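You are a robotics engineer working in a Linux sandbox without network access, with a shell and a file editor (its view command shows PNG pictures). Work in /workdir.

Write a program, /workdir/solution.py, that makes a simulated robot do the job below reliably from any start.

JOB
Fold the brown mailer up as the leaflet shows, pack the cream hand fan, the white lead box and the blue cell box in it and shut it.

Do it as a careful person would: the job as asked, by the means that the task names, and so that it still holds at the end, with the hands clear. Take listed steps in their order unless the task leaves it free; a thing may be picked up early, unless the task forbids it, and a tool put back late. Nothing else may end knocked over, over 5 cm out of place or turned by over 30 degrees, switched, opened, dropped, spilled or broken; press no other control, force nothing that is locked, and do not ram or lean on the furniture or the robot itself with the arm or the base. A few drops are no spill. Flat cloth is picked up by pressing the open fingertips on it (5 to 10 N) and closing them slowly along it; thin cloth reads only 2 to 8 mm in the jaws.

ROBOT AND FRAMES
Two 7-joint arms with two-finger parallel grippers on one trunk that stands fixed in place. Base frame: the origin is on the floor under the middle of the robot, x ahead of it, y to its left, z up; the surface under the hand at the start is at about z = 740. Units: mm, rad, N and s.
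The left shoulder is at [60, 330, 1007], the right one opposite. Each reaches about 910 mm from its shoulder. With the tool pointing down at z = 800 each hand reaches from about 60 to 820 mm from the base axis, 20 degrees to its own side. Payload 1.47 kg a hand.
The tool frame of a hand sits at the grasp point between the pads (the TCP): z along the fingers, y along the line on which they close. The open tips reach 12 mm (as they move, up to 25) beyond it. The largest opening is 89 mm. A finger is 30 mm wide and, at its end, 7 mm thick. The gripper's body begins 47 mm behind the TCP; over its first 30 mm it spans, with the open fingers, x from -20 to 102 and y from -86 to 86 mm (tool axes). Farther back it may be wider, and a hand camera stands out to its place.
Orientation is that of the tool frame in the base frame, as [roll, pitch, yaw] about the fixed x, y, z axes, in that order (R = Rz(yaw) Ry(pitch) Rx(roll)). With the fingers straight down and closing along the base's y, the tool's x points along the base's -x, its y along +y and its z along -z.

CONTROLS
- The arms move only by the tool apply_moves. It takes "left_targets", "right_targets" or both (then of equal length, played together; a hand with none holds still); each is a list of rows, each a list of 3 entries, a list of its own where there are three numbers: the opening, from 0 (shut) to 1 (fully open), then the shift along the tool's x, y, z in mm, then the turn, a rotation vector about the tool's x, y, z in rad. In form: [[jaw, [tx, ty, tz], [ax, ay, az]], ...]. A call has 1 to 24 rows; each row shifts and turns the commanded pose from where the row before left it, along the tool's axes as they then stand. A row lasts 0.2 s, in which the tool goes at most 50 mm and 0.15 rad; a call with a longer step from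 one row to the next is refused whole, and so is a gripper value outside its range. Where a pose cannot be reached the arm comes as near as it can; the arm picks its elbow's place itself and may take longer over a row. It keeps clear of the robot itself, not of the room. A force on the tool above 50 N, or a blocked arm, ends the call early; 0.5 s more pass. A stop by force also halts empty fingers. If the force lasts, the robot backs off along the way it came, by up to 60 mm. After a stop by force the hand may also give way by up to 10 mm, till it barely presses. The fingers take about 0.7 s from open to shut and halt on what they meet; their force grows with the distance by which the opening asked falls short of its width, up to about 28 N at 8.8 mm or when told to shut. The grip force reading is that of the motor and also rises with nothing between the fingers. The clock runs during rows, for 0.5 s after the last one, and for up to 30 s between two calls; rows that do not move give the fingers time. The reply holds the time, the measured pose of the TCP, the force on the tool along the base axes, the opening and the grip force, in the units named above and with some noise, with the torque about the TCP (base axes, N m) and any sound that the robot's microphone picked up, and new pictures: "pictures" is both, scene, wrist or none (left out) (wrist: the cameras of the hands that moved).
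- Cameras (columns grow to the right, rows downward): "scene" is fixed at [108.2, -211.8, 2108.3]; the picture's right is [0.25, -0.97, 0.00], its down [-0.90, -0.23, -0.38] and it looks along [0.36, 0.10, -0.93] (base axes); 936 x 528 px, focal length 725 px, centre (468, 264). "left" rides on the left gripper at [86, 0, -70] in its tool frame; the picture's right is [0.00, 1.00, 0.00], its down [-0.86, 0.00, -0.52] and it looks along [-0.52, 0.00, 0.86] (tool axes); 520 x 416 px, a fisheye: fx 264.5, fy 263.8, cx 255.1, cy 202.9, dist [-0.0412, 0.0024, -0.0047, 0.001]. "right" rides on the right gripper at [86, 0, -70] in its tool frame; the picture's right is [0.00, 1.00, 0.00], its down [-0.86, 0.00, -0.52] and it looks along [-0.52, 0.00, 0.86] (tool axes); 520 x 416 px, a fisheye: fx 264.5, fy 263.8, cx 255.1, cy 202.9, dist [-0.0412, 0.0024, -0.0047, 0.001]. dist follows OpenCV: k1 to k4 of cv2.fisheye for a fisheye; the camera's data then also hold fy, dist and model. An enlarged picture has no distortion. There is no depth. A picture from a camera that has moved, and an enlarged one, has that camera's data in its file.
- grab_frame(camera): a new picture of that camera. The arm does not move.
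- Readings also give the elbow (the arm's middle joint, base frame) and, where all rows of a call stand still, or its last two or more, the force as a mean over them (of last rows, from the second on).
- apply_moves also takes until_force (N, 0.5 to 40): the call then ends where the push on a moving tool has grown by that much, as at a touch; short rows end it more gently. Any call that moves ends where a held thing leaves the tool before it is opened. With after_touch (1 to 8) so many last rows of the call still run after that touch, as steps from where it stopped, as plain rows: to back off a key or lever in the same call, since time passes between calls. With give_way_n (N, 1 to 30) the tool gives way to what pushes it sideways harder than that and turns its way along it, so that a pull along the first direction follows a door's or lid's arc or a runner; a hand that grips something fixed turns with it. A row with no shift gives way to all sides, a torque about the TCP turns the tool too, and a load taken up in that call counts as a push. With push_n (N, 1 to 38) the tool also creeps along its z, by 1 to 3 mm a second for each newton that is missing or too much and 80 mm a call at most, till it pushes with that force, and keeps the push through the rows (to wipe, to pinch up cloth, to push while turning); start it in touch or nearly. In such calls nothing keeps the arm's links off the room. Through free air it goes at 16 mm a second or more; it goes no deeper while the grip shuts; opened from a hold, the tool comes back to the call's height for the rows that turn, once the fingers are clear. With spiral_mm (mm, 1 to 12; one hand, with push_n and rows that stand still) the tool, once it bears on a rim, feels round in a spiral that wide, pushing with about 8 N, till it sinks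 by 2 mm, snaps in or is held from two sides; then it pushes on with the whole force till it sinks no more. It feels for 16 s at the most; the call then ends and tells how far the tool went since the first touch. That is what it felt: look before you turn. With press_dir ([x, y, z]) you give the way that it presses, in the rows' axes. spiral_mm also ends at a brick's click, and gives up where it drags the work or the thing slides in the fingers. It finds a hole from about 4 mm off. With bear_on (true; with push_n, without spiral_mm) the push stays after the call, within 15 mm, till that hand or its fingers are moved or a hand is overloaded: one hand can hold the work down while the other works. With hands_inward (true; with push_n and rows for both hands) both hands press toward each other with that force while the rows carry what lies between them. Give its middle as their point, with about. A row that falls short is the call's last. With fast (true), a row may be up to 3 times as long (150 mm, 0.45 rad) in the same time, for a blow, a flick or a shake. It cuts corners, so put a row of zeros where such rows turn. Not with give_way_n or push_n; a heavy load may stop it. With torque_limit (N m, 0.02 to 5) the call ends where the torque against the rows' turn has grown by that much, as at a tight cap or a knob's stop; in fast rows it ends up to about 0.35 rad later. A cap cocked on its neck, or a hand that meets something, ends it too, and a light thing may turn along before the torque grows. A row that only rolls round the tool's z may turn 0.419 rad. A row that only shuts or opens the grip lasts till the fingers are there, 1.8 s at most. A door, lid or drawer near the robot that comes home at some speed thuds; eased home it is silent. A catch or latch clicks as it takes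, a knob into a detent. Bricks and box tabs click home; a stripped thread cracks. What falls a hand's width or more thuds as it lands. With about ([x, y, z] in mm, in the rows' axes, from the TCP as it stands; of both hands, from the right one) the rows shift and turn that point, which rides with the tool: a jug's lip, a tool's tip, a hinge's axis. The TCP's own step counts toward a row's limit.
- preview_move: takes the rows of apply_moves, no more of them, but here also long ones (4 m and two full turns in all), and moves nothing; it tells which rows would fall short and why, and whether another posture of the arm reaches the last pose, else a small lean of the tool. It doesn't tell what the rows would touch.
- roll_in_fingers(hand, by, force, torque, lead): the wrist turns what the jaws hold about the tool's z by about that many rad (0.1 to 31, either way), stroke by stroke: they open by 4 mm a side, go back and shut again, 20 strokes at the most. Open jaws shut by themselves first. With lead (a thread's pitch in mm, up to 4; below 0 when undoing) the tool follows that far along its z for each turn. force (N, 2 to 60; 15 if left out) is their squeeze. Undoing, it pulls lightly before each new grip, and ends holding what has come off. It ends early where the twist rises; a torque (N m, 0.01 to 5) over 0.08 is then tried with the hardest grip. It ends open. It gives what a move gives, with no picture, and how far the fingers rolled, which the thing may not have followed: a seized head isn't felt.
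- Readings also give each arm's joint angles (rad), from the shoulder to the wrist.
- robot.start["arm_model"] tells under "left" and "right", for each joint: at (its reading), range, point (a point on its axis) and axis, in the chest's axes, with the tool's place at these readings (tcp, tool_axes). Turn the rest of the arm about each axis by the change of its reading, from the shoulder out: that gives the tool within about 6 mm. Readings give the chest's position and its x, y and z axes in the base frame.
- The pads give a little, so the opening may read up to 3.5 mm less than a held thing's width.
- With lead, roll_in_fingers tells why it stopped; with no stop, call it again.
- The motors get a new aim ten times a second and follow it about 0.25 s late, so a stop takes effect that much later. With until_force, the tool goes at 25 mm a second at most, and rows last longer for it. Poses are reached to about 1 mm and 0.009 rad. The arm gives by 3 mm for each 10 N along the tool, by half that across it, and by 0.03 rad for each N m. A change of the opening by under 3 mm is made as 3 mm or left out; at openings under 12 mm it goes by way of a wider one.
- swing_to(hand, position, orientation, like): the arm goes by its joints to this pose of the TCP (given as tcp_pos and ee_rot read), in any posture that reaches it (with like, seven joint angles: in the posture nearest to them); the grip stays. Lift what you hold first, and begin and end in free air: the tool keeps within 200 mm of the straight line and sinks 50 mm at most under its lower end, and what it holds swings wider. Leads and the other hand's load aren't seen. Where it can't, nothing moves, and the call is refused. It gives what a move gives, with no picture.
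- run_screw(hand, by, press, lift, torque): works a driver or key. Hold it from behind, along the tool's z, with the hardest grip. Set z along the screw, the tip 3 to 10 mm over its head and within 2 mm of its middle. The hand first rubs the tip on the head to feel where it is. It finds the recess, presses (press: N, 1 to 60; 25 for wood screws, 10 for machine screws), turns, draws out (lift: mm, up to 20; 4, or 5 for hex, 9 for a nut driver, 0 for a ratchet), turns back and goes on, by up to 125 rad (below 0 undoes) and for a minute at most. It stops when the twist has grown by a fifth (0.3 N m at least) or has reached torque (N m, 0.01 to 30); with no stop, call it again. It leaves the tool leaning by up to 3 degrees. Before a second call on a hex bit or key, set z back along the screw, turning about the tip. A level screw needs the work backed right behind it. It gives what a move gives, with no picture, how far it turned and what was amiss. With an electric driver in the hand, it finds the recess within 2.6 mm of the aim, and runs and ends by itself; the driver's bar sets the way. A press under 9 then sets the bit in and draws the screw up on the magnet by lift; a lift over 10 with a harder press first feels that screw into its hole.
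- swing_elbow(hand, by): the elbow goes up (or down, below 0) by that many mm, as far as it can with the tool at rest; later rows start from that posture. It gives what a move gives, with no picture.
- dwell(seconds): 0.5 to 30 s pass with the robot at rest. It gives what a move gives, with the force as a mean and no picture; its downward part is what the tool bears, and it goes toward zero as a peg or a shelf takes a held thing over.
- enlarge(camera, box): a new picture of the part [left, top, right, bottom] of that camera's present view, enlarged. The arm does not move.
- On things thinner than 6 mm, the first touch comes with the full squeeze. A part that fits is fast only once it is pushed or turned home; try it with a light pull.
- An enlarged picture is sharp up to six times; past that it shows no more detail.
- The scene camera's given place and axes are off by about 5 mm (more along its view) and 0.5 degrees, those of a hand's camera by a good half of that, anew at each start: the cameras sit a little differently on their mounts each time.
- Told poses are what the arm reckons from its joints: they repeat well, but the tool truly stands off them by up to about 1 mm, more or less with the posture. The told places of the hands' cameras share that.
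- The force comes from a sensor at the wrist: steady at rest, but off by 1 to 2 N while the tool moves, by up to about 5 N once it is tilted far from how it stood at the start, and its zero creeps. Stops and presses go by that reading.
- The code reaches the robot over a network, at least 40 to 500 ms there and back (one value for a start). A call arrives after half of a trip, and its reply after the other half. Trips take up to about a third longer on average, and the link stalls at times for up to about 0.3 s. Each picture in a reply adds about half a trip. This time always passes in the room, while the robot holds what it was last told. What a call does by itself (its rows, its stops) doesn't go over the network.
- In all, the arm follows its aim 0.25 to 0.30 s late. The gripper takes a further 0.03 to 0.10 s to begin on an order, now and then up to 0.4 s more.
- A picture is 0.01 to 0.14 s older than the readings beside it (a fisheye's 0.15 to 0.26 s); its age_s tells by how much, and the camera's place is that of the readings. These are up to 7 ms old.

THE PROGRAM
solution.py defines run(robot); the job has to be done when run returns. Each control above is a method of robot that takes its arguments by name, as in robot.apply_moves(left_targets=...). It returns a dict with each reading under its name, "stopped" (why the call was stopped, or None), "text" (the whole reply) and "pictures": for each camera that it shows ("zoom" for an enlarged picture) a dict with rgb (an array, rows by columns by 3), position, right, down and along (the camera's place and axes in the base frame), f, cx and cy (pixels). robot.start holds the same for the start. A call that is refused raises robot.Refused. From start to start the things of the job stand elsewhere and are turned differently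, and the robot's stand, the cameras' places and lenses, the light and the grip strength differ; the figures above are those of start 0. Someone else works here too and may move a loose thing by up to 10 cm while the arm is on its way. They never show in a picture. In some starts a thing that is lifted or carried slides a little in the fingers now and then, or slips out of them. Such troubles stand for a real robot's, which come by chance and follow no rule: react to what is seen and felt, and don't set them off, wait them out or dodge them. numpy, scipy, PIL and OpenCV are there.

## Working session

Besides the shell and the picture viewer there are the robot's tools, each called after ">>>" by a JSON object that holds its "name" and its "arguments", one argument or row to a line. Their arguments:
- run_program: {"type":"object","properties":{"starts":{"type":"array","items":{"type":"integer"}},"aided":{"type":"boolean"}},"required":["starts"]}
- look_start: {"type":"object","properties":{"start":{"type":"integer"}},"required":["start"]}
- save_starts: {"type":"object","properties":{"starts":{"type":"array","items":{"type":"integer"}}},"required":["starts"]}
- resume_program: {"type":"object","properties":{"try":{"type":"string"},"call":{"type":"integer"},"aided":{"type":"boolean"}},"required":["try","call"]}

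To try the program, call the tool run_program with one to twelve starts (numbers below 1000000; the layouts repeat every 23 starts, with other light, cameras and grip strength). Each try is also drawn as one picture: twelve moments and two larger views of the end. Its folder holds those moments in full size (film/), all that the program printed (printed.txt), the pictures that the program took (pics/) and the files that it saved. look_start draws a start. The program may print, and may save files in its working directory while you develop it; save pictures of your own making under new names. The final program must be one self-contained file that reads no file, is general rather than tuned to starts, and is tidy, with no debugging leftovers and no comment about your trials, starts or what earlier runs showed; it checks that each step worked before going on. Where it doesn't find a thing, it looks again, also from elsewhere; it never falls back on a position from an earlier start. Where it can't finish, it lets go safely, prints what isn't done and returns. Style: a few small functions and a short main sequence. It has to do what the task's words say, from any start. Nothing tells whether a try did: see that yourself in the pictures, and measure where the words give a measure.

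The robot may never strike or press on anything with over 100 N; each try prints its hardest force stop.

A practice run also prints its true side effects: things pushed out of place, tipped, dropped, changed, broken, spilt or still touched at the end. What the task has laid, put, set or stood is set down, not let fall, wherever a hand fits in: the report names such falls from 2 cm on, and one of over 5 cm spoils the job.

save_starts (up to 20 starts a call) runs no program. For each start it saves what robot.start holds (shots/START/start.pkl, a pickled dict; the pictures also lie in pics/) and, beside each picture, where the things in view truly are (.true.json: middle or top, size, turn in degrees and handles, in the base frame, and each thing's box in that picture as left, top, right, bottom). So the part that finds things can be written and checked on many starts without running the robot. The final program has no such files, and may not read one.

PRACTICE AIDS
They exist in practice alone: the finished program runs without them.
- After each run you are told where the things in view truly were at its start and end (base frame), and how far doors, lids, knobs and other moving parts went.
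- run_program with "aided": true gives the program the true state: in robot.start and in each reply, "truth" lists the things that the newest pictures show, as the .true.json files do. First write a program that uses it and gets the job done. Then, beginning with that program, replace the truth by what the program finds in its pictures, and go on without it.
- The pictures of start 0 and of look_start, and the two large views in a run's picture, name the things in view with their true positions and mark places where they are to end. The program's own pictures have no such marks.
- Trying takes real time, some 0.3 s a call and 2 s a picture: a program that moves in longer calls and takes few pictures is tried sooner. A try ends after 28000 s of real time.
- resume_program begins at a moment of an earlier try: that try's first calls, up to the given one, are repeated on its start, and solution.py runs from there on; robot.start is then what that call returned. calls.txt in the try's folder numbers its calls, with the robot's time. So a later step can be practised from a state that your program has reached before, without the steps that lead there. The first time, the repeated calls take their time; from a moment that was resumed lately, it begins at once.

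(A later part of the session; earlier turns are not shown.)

```bash
cd /workdir; ls; ls dev dev/p; wc -l dev/p/*.py solution.py; cat dev/mk dev/cut dev/rp dev/lg
```

```text
__pycache__
dev
pics
runs
shots
solution.py
start0
dev:
blank.png
blankview.py
c1.py
c2.py
col.py
cut
ds.pkl
ds.py
e1.py
e2.py
e3.py
e4.py
e5.py
e6.py
e7.py
e8.py
ed.py
flips.py
g1.png
g2.png
gripview.py
handview.py
jn.py
jv.py
kin_test.py
layout.py
leaf.png
lg
lib0.py
lidsim
m_fold_keep.py
minisim.py
mk
mk.sh
mock.py
msim.py
off.py
old
orthos.png
orthos.py
p
pr
rp
scenes0.png
scenes1.png
scenes2.png
scenes3.png
scenes_rest.png
sheet.png
sheet.py
survey.py
t1.py
t2.py
tape.py
v1.py
v2.py
v3.py
v4.py
v5.py
v6.py
vt.py

dev/p:
a_core.py
b_model.py
d_see.py
e_find.py
k_items.py
m_fold.py
n_lid.py
x_main.py
y_dev.py
   201 dev/p/a_core.py
    62 dev/p/b_model.py
   110 dev/p/d_see.py
   178 dev/p/e_find.py
   112 dev/p/k_items.py
   209 dev/p/m_fold.py
    75 dev/p/n_lid.py
    68 dev/p/x_main.py
    69 dev/p/y_dev.py
  1084 solution.py
  2168 total
#!/bin/bash
cat /workdir/dev/p/*.py > /workdir/solution.py && python3 -m py_compile /workdir/solution.py
#!/bin/bash
# cut RUNDIR FROM TO [N]: a part of a log
sed -n "/$2/,/$3/p" /workdir/runs/$1/log.txt | grep -v -E "raise_elbow|view_from|drag_to_edge" | sed 's/; the commanded.*//; s/the force on the tool changed by asked./touch/' | cut -c1-${5:-190} | head -${4:-60}
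#!/bin/bash
# rp RUN N [STAGE] : set the replay point (no arguments: none) and build; with STAGE: begin there without the tape
cd /workdir
if [ -z "$1" ]; then v=None; else v="('$(basename $(ls -d runs/$1* | head -1))', $2${3:+, \"$3\"})"; fi
sed -i "s/^REPLAY = .*/REPLAY = $v/" dev/p/y_dev.py; dev/mk; grep ^REPLAY solution.py
#!/bin/bash
# lg RUN : the gist of each log of a run
for d in /workdir/runs/$1_*; do echo "### $(basename $d)"; grep -E "${2:-LOOK|==|!!|moved|calib|set down}" $d/log.txt | grep -v -E "was asked|by asked" | cut -c1-${3:-220}; done
```

```bash
cd /workdir; cat dev/p/a_core.py dev/p/b_model.py
```

```text
"""Folds the brown mailer, packs the fan and the two small boxes in it and shuts it."""
import re
from collections import namedtuple
from contextlib import suppress

import cv2
import numpy as np
from scipy.spatial.transform import Rotation as Rot

TABLE, OPEN = 740.0, 88.8
HAND = {1: 'right', -1: 'left'}
U, V, Z = np.eye(3)


def unit(v):
    return np.asarray(v, float) / np.linalg.norm(v)


def cos(deg):
    return np.cos(np.radians(deg))


def sin(deg):
    return np.sin(np.radians(deg))


def pose(p=(0, 0, 0), R=np.eye(3)):
    T = np.eye(4)
    T[:3, :3], T[:3, 3] = R, p
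    return T


def turned(axis, deg, about=(0, 0, 0)):
    R = cv2.Rodrigues(unit(axis) * np.radians(deg))[0]
    return pose(about - R @ about, R)


def step_between(A, B):
    """Shift and turn that take pose A to pose B, in A's axes."""
    D = np.linalg.inv(A) @ B
    return D[:3, 3], Rot.from_matrix(D[:3, :3]).as_rotvec()


def tip_reach(gap):
    """How far the fingertips stand beyond the TCP at this opening."""
    return np.sqrt(55 ** 2 - (gap / 2 - 8.9) ** 2) - 29.8


def tips(p, lean=(0, 0), cam=V, gap=0, off=(0, 0, 0)):
    """Hand pose with the fingertips (plus off, in tool axes) at p. The hand leans by
    lean degrees toward +u and +v, and its camera stands out toward cam."""
    z = -unit([*np.tan(np.radians(lean)), 1])
    x = unit(cam - z * (cam @ z))
    R = np.column_stack([x, np.cross(z, x), z])
    return pose(p - R @ (np.array(off) + [0, 0, tip_reach(gap)]), R)


def on_table(x, y, yaw, z=0):
    return pose((x, y, TABLE + z)) @ turned(Z, yaw)


def place_of(T):
    return [T[0, 3], T[1, 3], np.degrees(np.arctan2(T[1, 0], T[0, 0]))]


def from_shoulder(s, T):
    return np.hypot(T[0, 3] - 60, T[1, 3] + 330 * s)


def apart(A, B):
    return np.linalg.norm(A[:3, 3] - B[:3, 3])


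def between(A, B, share):
    shift, turn = step_between(A, B)
    return A @ pose(shift * share, Rot.from_rotvec(turn * share).as_matrix())


class Stuck(Exception):
    """A step has not worked."""


class Rig:
    """Both arms, moved by poses in the mailer's frame, and all that is known of the scene."""

    def __init__(self, robot):
        self.robot, self.reading = robot, robot.start
        self.aim = {s: self.measured(s) for s in HAND}
        self.gap = {s: self.opening(s) for s in HAND}
        self.error = {camera: np.zeros(6) for camera in ('scene', 'left', 'right')}
        self.box, self.edge, self.fold, self.items, self.clicks = on_table(430, 0, -90), None, {}, {}, 0

    def call(self, name, **args):
        try:
            self.reading = getattr(self.robot, name)(**args)
        except self.robot.Refused as why:
            raise Stuck(f'{name} was refused: {why}')
        self.clicks += str(self.reading.get('heard')).count('click')

    def pictures(self):
        return sorted(self.reading['pictures'].items())

    def measured(self, s):
        r, h = self.reading, HAND[s]
        return pose(r[h + '_tcp_pos'], Rot.from_euler('xyz', r[h + '_ee_rot']).as_matrix())

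    def here(self, s):
        return np.linalg.inv(self.box) @ self.aim[s]

    def opening(self, s):
        return self.reading[HAND[s] + '_finger_gap']

    def force(self, s):
        return self.box[:3, :3].T @ self.reading[HAND[s] + '_contact_force']

    def attempt(self, paths, gaps=None, speed=45, turn=0.14, rest=0, **options):
        """Take the hands through their lists of poses, all in step. Tells whether they got there."""
        paths = {s: [self.box @ T for T in (p if isinstance(p, list) else [p])] for s, p in paths.items()}
        self.gap.update(gaps or {})
        ways = {s: [self.aim[s]] for s in paths}
        for i in range(max(map(len, paths.values()))):
            legs = {s: (ways[s][-1], p[min(i, len(p) - 1)]) for s, p in paths.items()}
            n = int(max(np.max(np.linalg.norm(step_between(*leg), axis=1) / [speed, turn]) for leg in legs.values()) + 0.999) or 1
            for s, leg in legs.items():
                ways[s] += [between(*leg, k / n) for k in range(1, n + 1)]
        ways = {s: way + way[-1:] * rest for s, way in ways.items()}
        last = len(ways[s]) - 1
        for first in range(0, last, 24):
            parts = {s: way[first:first + 25] for s, way in ways.items()}
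            rows = {HAND[s] + '_targets': [[min(1.0, self.gap[s] / OPEN), *(x.tolist() for x in step_between(A, B))]
                                           for A, B in zip(part, part[1:])] for s, part in parts.items()}
            self.call('apply_moves', **rows, **{k: v for k, v in options.items() if k != 'pictures' or first + 24 >= last})
            off = max(apart(part[-1], self.measured(s)) for s, part in parts.items())
            short = self.reading['stopped'] or 'out of reach' in self.reading['text'] and off > 6
            for s, part in parts.items():
                self.aim[s] = self.measured(s) if short or 'push_n' in options else part[-1]
            slipped = re.search(r'row (\d+) \((\w+) hand\): the held thing left', self.reading['stopped'] or '')
            if slipped and any(self.gap[s] and HAND[s] == slipped[2] for s in HAND):  # open fingers have only brushed something
                ways = {s: [np.linalg.inv(self.box) @ T for T in way[first + int(slipped[1]):]] for s, way in ways.items()}
                return self.attempt(ways, None, speed, turn, **options)
            if short:
                return False
        return True

    def move(self, paths, gaps=None, **options):
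        if not self.attempt(paths, gaps, **options):
            raise Stuck(self.reading['stopped'] or 'an arm falls short of its aim')

    def shift(self, s, d, **options):
        self.move({s: pose(d) @ self.here(s)}, **options)

    def grip(self, s, gap):
        self.attempt({s: self.here(s)}, {s: gap})
        return self.opening(s)

    def bear(self, s, T, force, rest):
        self.attempt({s: T}, rest=rest, push_n=force, bear_on=True, press_dir=(-self.aim[s][2, :3]).tolist())

    def press(self, s, T, force=15, braced=(0, 0, 0)):
        """Bring the tips down to T and keep bearing on what lies there, braced against a coming push."""
        self.move({s: pose(4 * Z) @ T}, speed=12)
        self.bear(s, self.here(s), force, 4)
        self.bear(s, pose((self.force(s) - braced) * [0.45, 0.45, 0]) @ self.here(s), force, 2)

    def lift(self, s, d):
        """Leave a contact; the arm's give is then gone from its reading."""
        self.shift(s, d)
        self.aim[s] = self.measured(s)

    def raise_elbow(self, s):
        with suppress(Stuck):
            self.call('swing_elbow', hand=HAND[s], by=200)

    def unwind(self, s):
        """Bring a wrist that has flipped over on the way, and so reaches less far, back to its usual posture."""
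        if self.reading[HAND[s] + '_joint angles'][5] < 0:
            with suppress(Stuck):
                self.move({s: tips((s * 320, -80, 340), (s * 18, -20))})
                self.swing(s, tips((s * 320, -80, 340)))

    def holds(self, s):
        return self.gap[s] == 0 and self.opening(s) > 12

    def let_go(self):
        """Set down what is carried, free both hands and draw them back along their fingers."""
        for s in HAND:
            self.aim[s] = self.measured(s)
            if self.holds(s):
                self.attempt({s: pose((20 - self.here(s)[2, 3]) * Z) @ self.here(s)}, speed=5, until_force=4)
            if self.gap[s] == 0 and self.opening(s) > 1.5:
                self.grip(s, self.opening(s) + 16)
        for s in sorted(HAND, key=lambda s: -self.here(s)[2, 3]):
            self.attempt({s: self.here(s) @ pose(-70 * Z)}, speed=20)

    def swing(self, s, T):
        """Go to T by the joints, into a posture with the elbow up and the wrist unwound."""
        T = self.box @ T
        aside = np.arctan2(T[1, 3] + 330 * s, T[0, 3] - 60)
        self.call('swing_to', hand=HAND[s], position=T[:3, 3].tolist(), like=[s * aside + 0.2, 0.1, -0.2, 2.1, 0, 1.0, aside],
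                  orientation=Rot.from_matrix(T[:3, :3]).as_euler('xyz').tolist())
        self.aim[s] = self.measured(s)

# The mailer's frame: u to the right, v toward the lid, z up, from the middle of the floor's underside.
HALF_U, HALF_V, CARD, WALL, FLAP_END = 118.2, 76.4, 2.8, 67.0, 259.5
PANELS = {  # parent, a point of the crease, and the outline of the flat blank's right half
    'floor': (None, None, [(0, -76.4), (118.2, -76.4), (118.2, 76.4), (0, 76.4)]),
    'front': ('floor', -HALF_V * V, [(0, -76.4), (115.1, -76.4), (115.1, -143.5), (11, -143.5), (0, -133)]),
    'back': ('floor', HALF_V * V, [(0, 76.4), (115.1, 76.4), (115.1, 144.9), (0, 144.9)]),
    'front_ear': ('front', 115.1 * U, [(115.1, -78), (186.5, -78), (186.5, -126), (162, -138.5), (115.1, -142)]),
    'back_ear': ('back', 115.1 * U, [(115.1, 78), (186.5, 78), (186.5, 126), (162, 138.5), (115.1, 142)]),
    'outer': ('floor', HALF_U * U, [(118.2, -76.4), (186.2, -76.4), (186.2, 76.4), (118.2, 76.4)]),
    'top': ('outer', 186.2 * U, [(186.2, -73), (193.1, -73), (193.1, 73), (186.2, 73)]),
    'inner': ('top', 193.1 * U, [(193.1, -73), (258, -71), (260.5, -50), (260.5, 50), (258, 71), (193.1, 73)]),
    'lid': ('back', 144.9 * V, [(0, 144.9), (107.5, 144.9), (107.5, 294), (0, 294)]),
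    'wing': ('lid', 107.5 * U, [(107.5, 147), (122, 150), (144, 170), (165.5, 207), (165.5, 266), (107.5, 287)]),
    'tuck': ('lid', 294 * V, [(0, 294), (102.5, 294), (102.5, 337), (95, 350), (82, 356), (0, 356)])}


def panel(name, s=1, **fold):
    """Pose of a panel on side s, with the named creases bent by so many degrees."""
    parent, crease, _ = PANELS[name]
    if parent is None:
        return np.eye(4)
    crease = crease * [s, 1, 1]
    bend = fold.get(name, fold.get(f'{HAND[s]}_{name}', 0))
    return panel(parent, s, **fold) @ turned((crease[1], -crease[0], 0), bend, crease + CARD / 2 * Z)


def slab(outline, low, high):
    return np.array([(x, y, z, 1.0) for x, y in outline for z in (low, high)])


def mailer_solids(place, **fold):
    return [slab(outline, 0, CARD) * [s, 1, 1, 1] @ (place @ panel(name, s, **fold)).T
            for name, (_, _, outline) in PANELS.items() for s in HAND]


def against(P, at, lean, cam=V):
    """Shut fingertips against the outer face of the panel with pose P, at a point of the flat blank."""
    T, outside = tips((P @ [*at, CARD / 2, 1])[:3], lean, cam), -P[:3, 2]
    return pose(outside * (3 + np.abs(outside @ T[:3, :2]) @ [13, 5])) @ T



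def bar(first, last, width, low, high):
    return slab([(x, y) for x in (first, last) for y in (-width / 2, width / 2)], low, high)


def disc(x, radius, low, high):
    return slab([(x + radius * cos(a), radius * sin(a)) for a in range(0, 360, 15)], low, high)


# Hand, colours, convex solids, the grip (along the item, width, height of the tips) and the place in the mailer (u, v, turn, lean).
Item = namedtuple('Item', 'hand colours solids along width height berth')
ITEMS = {
    'cream hand fan': Item(-1, ['pale'], [np.vstack([disc(49.5, 47, 3, 8), disc(49.5, 35, 0, 41)]),
                                          np.vstack([bar(-93, 10, 36, 2, 8), bar(-76, 10, 36, 8, 28)])], -18, 36, 8, (-9, 9, 210, -11)),
    'white lead box': Item(1, ['pale'], [bar(-37, 37, 30, 0, 20)], 0, 30, 11, (48, -46, 0, -15)),
    'blue cell box': Item(1, ['blue', 'pale'], [bar(-37, 37, 22, 0, 22)], 13, 22, 12, (52, -3, 18, 0))}


def item_solids(name, place):
    return [corners @ place.T for corners in ITEMS[name].solids]
```

```bash
cd /workdir; cat dev/p/d_see.py dev/p/e_find.py dev/p/k_items.py
```

```text
GROUND = ['table', 'floor']


def balanced(rgb):
    """A picture with its tint and brightness set so that the table's green is the same in any light."""
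    r, g, b = np.float32(rgb).transpose(2, 0, 1)
    green = (r < 0.75 * g - 3) & (b < 1.1 * g) & (g > 30)
    cast, level = (np.median(b[green] / g[green]) / 0.87, np.median(g[green])) if green.mean() > 0.02 else (1, 100)
    return np.float32(np.dstack([r * cast ** 0.6, g, b / cast]) * 100 / level)


def colours(rgb):
    """Masks of the colours of the scene."""
    r, g, b = cv2.GaussianBlur(rgb, (0, 0), 0.8).transpose(2, 0, 1)
    blue = (b > 1.15 * g + 4) & (b + r > 1.95 * g)
    ground = (r < 0.84 * g - 3) & (b + r < 1.9 * g)
    card = (r > 1.07 * g) & (g > 1.22 * b + 2) & (r < 1.6 * g) & (g < 1.8 * b)
    return {'table': ground & (b < 1.08 * g), 'floor': ground & (b > 1.12 * g), 'card': card, 'blue': blue,
            'pale': (r > 0.88 * g) & (r < 1.25 * g) & (r > 110) & ~card & ~blue}


def camera_pose(picture, error):
    """The told place of a camera, put right by its mounting error (mm and degrees along its own axes)."""
    told = pose(picture['position'], np.column_stack([picture[k] for k in ('right', 'down', 'along')]))
    return told @ pose(error[:3], cv2.Rodrigues(np.radians(error[3:]))[0])


def sample(picture, rays):
    """The colours that a picture shows along rays in its camera's axes; black where it shows nothing of use."""
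    rgb, (x, y, z) = balanced(picture['rgb']), np.moveaxis(rays, -1, 0)
    scale = 1 / np.maximum(z, 1e-6)
    if picture.get('model') == 'fisheye':
        out = np.hypot(x, y) + 1e-9
        angle = np.arctan2(out, z)
        scale = np.minimum(angle, 1.4) * np.polyval([*picture['dist'][::-1], 1], np.minimum(angle, 1.4) ** 2) / out
        rgb[int(picture['cy'] + 0.5 * picture['fy']):] = 0  # the gripper's body
    columns, rows = picture['cx'] + picture['f'] * scale * x, picture['cy'] + picture.get('fy', picture['f']) * scale * y
    return cv2.remap(rgb, *np.clip([columns, rows], -9, 9999).astype(np.float32), cv2.INTER_LINEAR)


def plan_view(picture, error, frame, reach, step):
    """Colour masks of a square in the plane of a frame; rows go along its y and columns along its x."""
    x, y = np.meshgrid(*[np.arange(-reach, reach + 1, step)] * 2)
    T = np.linalg.inv(camera_pose(picture, error)) @ frame
    return colours(sample(picture, np.dstack([x, y]) @ T[:3, :2].T + T[:3, 3]))


class Outline:
    """Where a picture shows a colour, and where the background, round the given solids; free of distortion."""
    SIZE = 560

    def __init__(self, picture, error, solids, colour, background):
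        corners = np.vstack(solids) @ np.linalg.inv(camera_pose(picture, error)).T
        ahead = (corners.min(0) + corners.max(0))[:3] / 2
        radius = np.linalg.norm(corners[:, :3] - ahead, axis=1).max() + 40
        self.picture, self.f = picture, self.SIZE / 2 * np.linalg.norm(ahead) / radius
        self.turn = pose(R=Rot.align_vectors([unit(ahead)], [Z])[0].as_matrix())
        x, y = (np.indices([self.SIZE] * 2)[::-1] - self.SIZE / 2) / self.f
        masks = colours(sample(picture, np.dstack([x, y, np.ones_like(x)]) @ self.turn[:3, :3].T))
        self.rgb = np.uint8(np.clip(sample(picture, np.dstack([x, y, np.ones_like(x)]) @ self.turn[:3, :3].T), 0, 255))  # DEV
        fore, back = (cv2.GaussianBlur(np.any([masks[c] for c in names], 0).astype(np.float32), (0, 0), 1 + self.f / picture['f'])
                      for names in (colour, background))
        self.known = np.uint8(fore + back > 0.6) * 255
        self.shown = self.shrunk(np.uint8(fore > back) * 255)

    def shrunk(self, mask):
        return cv2.resize(mask & self.known, None, fx=0.25, fy=0.25, interpolation=cv2.INTER_AREA).astype(np.float32) / 255

    def drawn(self, solids, error):
        T, mask = np.linalg.inv(camera_pose(self.picture, error) @ self.turn), np.zeros_like(self.known)
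        for corners in solids:
            p = corners @ T.T
            pixels = 16 * (self.f * p[:, :2] / np.maximum(p[:, 2:3], 10) + self.SIZE / 2)
            cv2.fillConvexPoly(mask, cv2.convexHull(pixels.astype(np.int32)), 255, shift=4)
        return mask


def fit(pictures, colour, background, model, unknowns):
    """Tune the unknowns (each a first guess, its spread and a small step) from coarse to fine, until the solids that
    model makes of them match the pictures. Gives the values, the share of the area that misses and the share in view."""
    def masks(x):
        solids, errors = model(x)
        return [o.drawn(solids, errors[camera]) for o, (camera, _) in zip(outlines, pictures)]

    def misses(x, blur):
        return np.concatenate([cv2.GaussianBlur(o.shrunk(m) - o.shown, (0, 0), blur).ravel() for o, m in zip(outlines, masks(x))])

    guess, spread, step = np.array(unknowns, float).T
    x, stiff, (solids, errors) = guess.copy(), np.diag(0.05 / spread ** 2), model(guess)
    outlines = [Outline(picture, errors[camera], solids, colour, background) for camera, picture in pictures]
    for blur in (7, 3, 1.2):
        for _ in range(10):
            J = np.array([(misses(x + d, blur) - misses(x - d, blur)) / (2 * d.sum()) for d in np.diag(step)])
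            change = np.linalg.solve(J @ J.T + stiff, stiff @ (guess - x) - J @ misses(x, blur))
            size = np.abs(change / step).max() / blur
            x += change / max(1, size / 3)
            if size < 0.08:
                break
    whole = masks(x)
    seen = [o.shrunk(m) for o, m in zip(outlines, whole)]
    fit.last = outlines, seen  # DEV
    wrong = sum((np.abs(m - o.shown) * cv2.dilate(m, np.ones((13, 13)))).sum() for o, m in zip(outlines, seen))
    return x, (wrong + 1) / (np.sum(seen) + 1), np.sum(seen) / (np.count_nonzero(whole) / 16 + 1)


def lying(T, turn_step):
    """The unknowns of a thing that lies on the table near T."""
    return list(zip(place_of(T), (50, 50, 30), (1.5, 1.5, turn_step)))


def lookout(s):
    return tips((s * 240, -40, 300), (s * 18, -28))


def outer_lookout(s):
    return tips((s * 190, 20, 300), (s * 8, 0), s * U)


def inner_lookout(s):
    return tips((s * 270, 40, 190), (s * 25, 0), 0.3 * V - s * U)


def view_from(rig, where, pictures='wrist'):
    """Raise both hands, take them to these lookouts, or as near as they come, and give the pictures."""
    low = {s: pose((s * 30, -20, 260 - rig.here(s)[2, 3])) @ rig.here(s) for s in HAND if rig.here(s)[2, 3] < 200}
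    if low:
        rig.attempt(low)
    for s in HAND:
        rig.unwind(s)
    rig.attempt({s: where(s) for s in HAND})
    for s in HAND:
        rig.raise_elbow(s)
    rig.attempt({s: rig.here(s) for s in HAND}, {s: OPEN for s in HAND}, pictures=pictures)
    return rig.pictures()


def votes(rig, pictures, frame, reach, step, plus, minus):
    """A plan of the table in which the pictures vote for the colours plus and against the colours minus."""
    plans = [plan_view(picture, rig.error[camera], frame, reach, step) for camera, picture in pictures]
    return np.sign(sum(np.float32(np.any([m[c] for c in plus], 0)) - np.any([m[c] for c in minus], 0) for m in plans))


def footprint(solids, reach, step):
    mask = np.zeros([2 * reach // step + 1] * 2, np.uint8)
    for corners in solids:
        cv2.fillConvexPoly(mask, cv2.convexHull(np.int32((corners[:, :2] + reach) / step + 0.5)), 1)
    return mask


def search_blank(rig, pictures):
    """Slide and turn the flat blank's shape over a plan of the table."""
    plan, best = votes(rig, pictures, on_table(500, 0, 0), 900, 6, ['card'], GROUND), []
    for yaw in range(-180, 180, 4):
        shape = np.float32(footprint(mailer_solids(turned(Z, yaw)), 420, 6))
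        _, score, _, (x, y) = cv2.minMaxLoc(cv2.filter2D(plan, -1, 1.3 * shape - 0.3 * cv2.dilate(shape, np.ones((15, 15))), borderType=0))
        best.append((score / shape.sum(), 500 + 6 * x - 900, 6 * y - 900, yaw))
    score, *place = max(best)
    return on_table(*place) if score > 0.4 else None


def calibrate(rig, pictures):
    """Fit the flat blank's place and the hand cameras' mounting errors to pictures taken from several sides."""
    def model(x):
        return mailer_solids(on_table(*x[:3])), {'left': x[3:9], 'right': x[9:]}
    x, miss, _ = fit(pictures, ['card'], GROUND, model, lying(rig.box, 0.5) + ([(0, 3, 2)] * 3 + [(0, 0.3, 0.3)] * 3) * 2)
    rig.note('calibrate', miss, x[3:])  # DEV
    rig.box = on_table(*x[:3])
    rig.error.update(model(x)[1])
    return miss < 0.03


def find_edge(rig, pictures):
    """The table's front edge, as a frame with x along it and y onto the table."""
    frame, best = rig.box @ pose(-100 * V), []
    plan = votes(rig, pictures, frame, 450, 2, ['table'], ['floor'])
    points, sign = 2.0 * np.argwhere(plan)[:, ::-1] - 450, plan[plan != 0]
    for yaw in np.arange(-50, 50, 0.25):
        profile = np.bincount(np.int32(points @ [-sin(yaw), cos(yaw)] + 700.5), sign, 1400)
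        rise = np.convolve(profile, np.r_[np.linspace(0, 1, 12), 0, np.linspace(-1, 0, 12)], 'same')
        best.append((rise.max(), yaw, rise.argmax() - 700))
    score, yaw, offset = max(best)
    rig.note('edge score', score)  # DEV
    return frame @ turned(Z, yaw) @ pose(offset * V) if score > 200 else None


def measure(rig, pictures, expected, worst=0.04):
    """Fit the mailer's place and the named creases, from their expected and their former angles. Tells whether it fits."""
    def model(x):
        return mailer_solids(on_table(*x[:3]), **{**rig.fold, **dict(zip(expected, x[3:]))}), rig.error
    place, fits = rig.box, []
    for angles in [expected.values(), [rig.fold.get(name, 0) for name in expected]] * 2:
        x, miss, seen = fit(pictures, ['card'], GROUND, model, lying(place, 0.5) + [(deg, 20, 2) for deg in angles])
        rig.compare(x, expected, miss, seen)  # DEV
        place = on_table(*x[:3])
        fits.append((miss if seen > 0.3 else 1, x.tolist()))
        if min(fits)[0] < 0.04:
            break
    miss, x = min(fits)
    if miss < worst:
        rig.box = on_table(*x[:3])
        rig.fold.update(zip(expected, x[3:]))
    return miss < worst


def look(rig, **expected):
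    """Measure the mailer from the lookouts: the named creases, and those that can still swing."""
    loose = ['lid'] if rig.fold.get('left_outer', 0) > 80 else ['lid', 'front', 'back']
    expected = {**{name: rig.fold.get(name, 0) for name in loose}, **expected}
    if not any(measure(rig, view_from(rig, where), expected, worst) for where, worst in ((lookout, 0.04), (outer_lookout, 0.05), (lookout, 0.08))):
        raise Stuck('the mailer does not look as it should')


def sight(rig, name, picture, guess):
    """Fit an item to one picture. Gives its place, the share of it that misses and the share in view."""
    own = ITEMS[name].colours
    x, miss, seen = fit([picture], own, [c for c in (*GROUND, 'card', 'blue') if c not in own],
                        lambda x: (item_solids(name, on_table(*x)), rig.error), lying(guess, 1.5))
    rig.note('sight', name, picture[0], x, miss, seen)  # DEV
    return on_table(*x), miss, seen


def blobs(rig, name, camera, picture):
    """First guesses at an item: patches of its colour and size that the table or the card surrounds."""
    item, plan = ITEMS[name], plan_view(picture, rig.error[camera], on_table(500, 0, 0, 12), 750, 3)
    area, mask = footprint(item.solids, 120, 3).sum(), np.uint8(np.any([plan[c] for c in item.colours], 0))
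    mask = cv2.morphologyEx(cv2.morphologyEx(mask, cv2.MORPH_CLOSE, np.ones((3, 3))), cv2.MORPH_OPEN, np.ones((4, 4)))
    for blob in cv2.findContours(mask, cv2.RETR_EXTERNAL, cv2.CHAIN_APPROX_NONE)[0]:
        (x, y), (w, h), yaw = cv2.minAreaRect(blob)
        if 0.5 < cv2.contourArea(blob) / area < 2.5 and max(w, h) < 3.3 * np.sqrt(area):
            inside, near = (cv2.drawContours(np.zeros_like(mask), [blob], 0, 1, width) > 0 for width in (-1, 12))
            blue = plan['blue'][inside].mean() > 0.15
            if blue == ('blue' in item.colours) and (plan['table'] | plan['card'])[near & ~inside].mean() > 0.4:
                for flip in (0, 180)[:len(item.solids)]:
                    yield on_table(500 + 3 * x - 750, 3 * y - 750, yaw + 90 * (h > w) + flip)


def search_item(rig, name, pictures, within):
    """Take the best fit of the item on the working part of the table, near enough to its last place. Tells whether there is one."""
    last, fits = rig.items.get(name, rig.box), []
    for camera, picture in pictures:
        for guess in blobs(rig, name, camera, picture):
            taken = any(apart(guess, place) < 45 for other, place in rig.items.items() if other != name)
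            if apart(guess, last) < within and 0 < step_between(rig.edge, guess)[0][1] < 540 and not taken:
                place, miss, seen = sight(rig, name, (camera, picture), guess)
                if miss < 0.25 and seen > 0.6:
                    fits.append((miss + (1 - seen) / 2 + apart(guess, last) / 2000 + 0.1 * (camera == 'scene'), place))
    if fits:
        rig.items[name] = min(fits, key=lambda found: found[0])[1]
    return bool(fits)


def find_item(rig, name, pictures=()):
    """Search the pictures at hand, and then new ones from the lookouts and from over both sides of the table."""
    def aside(v):
        return lambda s: tips((s * 380, v, 280), (0, -15))
    if not search_item(rig, name, pictures, 650):
        if not any(search_item(rig, name, view_from(rig, where, 'both'), 650) for where in (lookout, aside(-80), aside(120), outer_lookout)):
            raise Stuck(f'the {name} is not to be seen')


def shows(rig, name, place):
    """Whether the picture just taken has the item's own colour over enough of this place."""
    (camera, picture), solids, own = rig.pictures()[0], item_solids(name, place), ITEMS[name].colours[:1]
    view = Outline(picture, rig.error[camera], solids, own, [c for c in (*GROUND, 'card', 'blue', 'pale') if c not in own])
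    wanted = view.shrunk(view.drawn(solids, rig.error[camera]))
    rig.note('shows', (wanted * view.shown).sum() / (wanted.sum() + 1), wanted.sum())  # DEV
    return (wanted * view.shown).sum() > 0.45 * wanted.sum()


def survey(rig):
    """Find the blank, the table's edge and the items. Gives the pictures that were taken."""
    blank = search_blank(rig, rig.pictures())
    for s in sorted(HAND, key=lambda s: s * rig.aim[s][1, 3]):
        rig.swing(s, tips((s * 260, 0, 300), cam=s * U))
    for _ in range(3):
        if blank is not None:
            rig.box = blank
            pictures = [p for where in (outer_lookout, inner_lookout, lookout) for p in view_from(rig, where, 'both')][::-1]
            close = [p for p in pictures if p[0] != 'scene']
            rig.edge = find_edge(rig, close) if calibrate(rig, close) else None
            if rig.edge is not None:
                for name in ITEMS:
                    find_item(rig, name, pictures)
                return pictures
        blank = search_blank(rig, view_from(rig, lookout, 'both'))
    raise Stuck("the flat mailer or the table's edge is not to be seen")


def pick(rig, name):
    """Grip the item, looking again on the way in case it has been moved. Gives the hand's pose in the item's frame."""
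    s, _, solids, along, width, height, _ = ITEMS[name]
    hold = tips((along, 0, height), cam=U, gap=width)

    def grasp():
        if len(solids) == 1 and (np.linalg.inv(rig.box) @ rig.items[name])[:3, 0] @ (V + 0.6 * U) < 0:
            rig.items[name] = rig.items[name] @ turned(Z, 180)
        return np.linalg.inv(rig.box) @ rig.items[name] @ hold

    for _ in range(5):
        wide = width + (12 if inside(rig, name) else 26)
        over = rig.attempt({s: pose(110 * Z) @ grasp()}, {s: wide}, rest=1, pictures='wrist')
        if not (over and search_item(rig, name, rig.pictures(), 160)):
            find_item(rig, name)
            continue
        rig.move({s: [pose(110 * Z) @ grasp(), pose(55 * Z) @ grasp()]}, speed=30)
        if rig.attempt({s: grasp()}, speed=10, until_force=5, pictures='wrist'):
            place, miss, seen = sight(rig, name, rig.pictures()[0], rig.items[name])
            shift, turn = step_between(rig.items[name], place)
            if inside(rig, name) or miss < 0.35 and seen > 0.3 and np.linalg.norm(shift) < 7 and abs(turn[2]) < 0.15:
                if 15 < rig.grip(s, 0) < width + 5:
                    return hold
                rig.grip(s, wide)
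        rig.shift(s, 110 * Z)
    raise Stuck(f'the {name} cannot be gripped')


def inside(rig, name):
    return np.all(np.abs(step_between(rig.box, rig.items[name])[0][:2]) < [HALF_U, HALF_V])


def carry(rig, name, way, T):
    """Take the held item along a way and lower it until it bears; let go if that is near the hand pose T. Tells whether it was."""
    s, width = ITEMS[name].hand, rig.opening(ITEMS[name].hand)
    if not (rig.attempt({s: way}, speed=35, rest=1) and rig.holds(s)):
        return False
    if rig.attempt({s: pose(14 * Z) @ T}, speed=10, until_force=4):
        rig.attempt({s: pose(-3 * Z) @ T}, speed=3, until_force=3)
    rig.note('set down', rig.here(s)[2, 3] - T[2, 3])  # DEV
    if not rig.holds(s) or rig.here(s)[2, 3] > T[2, 3] + 12:
        return False
    rig.grip(s, width + 7)
    return True


def park(rig, name, place):
    s = ITEMS[name].hand
    for _ in range(3):
        pick(rig, name)
        there = pose(step_between(rig.box, place)[0] - step_between(rig.box, rig.items[name])[0]) @ rig.here(s)
        if carry(rig, name, [pose(30 * Z) @ rig.here(s), pose(30 * Z) @ there], there):
            rig.items[name] = pose(place[:3, 3], rig.items[name][:3, :3])
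            return rig.shift(s, 110 * Z)
        rig.let_go()
    raise Stuck(f'the {name} cannot be set aside')


def clear_space(rig, pictures, route):
    """Move each item that lies where the blank or the hands will pass to the nearest free part of the table."""
    spot, reach, step = route[-1], 700, 4
    local = np.linalg.inv(spot)
    passed = [c for A, B in zip(route, route[1:]) for k in range(7) for c in mailer_solids(local @ between(A, B, k / 6))]
    passed = footprint(passed + [bar(-265, 265, 800, 0, 0)], reach, step)
    bare = cv2.medianBlur(votes(rig, pictures, spot, reach, step, ['table'], []), 5) > 0
    shifts = sorted(((u, v) for u in range(-300, 301, 10) for v in range(-300, 301, 10)), key=lambda d: np.hypot(*d))

    def room(area, name, place):
        solids = item_solids(name, local @ place)
        points = np.vstack(solids + [c.mean(0) for c in solids])[:, :2]
        return step * area[tuple(np.clip(np.int32((points + reach) / step + 0.5), 0, len(area) - 1).T[::-1])].min()

    def distances(mask):
        return cv2.distanceTransform(np.uint8(mask), cv2.DIST_L2, 3)

    def under(name):
        return cv2.dilate(footprint(item_solids(name, local @ rig.items[name]), reach, step), np.ones((7, 7))) > 0

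    for name, item in ITEMS.items():
        bare |= under(name)
        if room(distances(passed == 0), name, rig.items[name]) < 18:
            area = distances(bare & (passed == 0) & ~np.any([under(other) for other in ITEMS if other != name], 0))
            places = (spot @ pose((*d, 0)) @ local @ rig.items[name] for d in shifts)
            place = next((T for T in places if room(area, name, T) > 32 and 260 < from_shoulder(item.hand, T) < 620), None)
            if place is None:
                raise Stuck(f'there is no room to set the {name} aside')
            park(rig, name, place)


def pack(rig, name):
    """Lay the item in its place; one that does not go down there is put back and gripped anew."""
    s, (u, v, turn, lean) = ITEMS[name].hand, ITEMS[name].berth
    berth = pose((u, v, CARD)) @ turned(Z, turn)
    for _ in range(4):
        hold = pick(rig, name)
        start, there = rig.here(s), berth @ turned(U, lean) @ hold
        way = [pose(88 * Z) @ start, pose((s * 300, -20, 88)) @ turned(Z, 90 - s * 45) @ hold, pose(85 * Z) @ there]
        laid = carry(rig, name, way, there)
        if rig.holds(s) and not carry(rig, name, way[::-1], start):
            raise Stuck(f'the {name} can be neither packed nor put back')
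        rig.move({s: rig.here(s) @ pose(-85 * Z)}, speed=25, rest=1, pictures='wrist')
        done = laid and shows(rig, name, rig.box @ berth)
        pictures = rig.pictures()
        rig.move({s: [pose((s * 100, -30, 40)) @ rig.here(s), lookout(s)]})
        if done:
            rig.items[name] = rig.box @ berth
            return
        look(rig)
        find_item(rig, name, rig.pictures() + pictures)
    raise Stuck(f'the {name} does not stay in its place')
```

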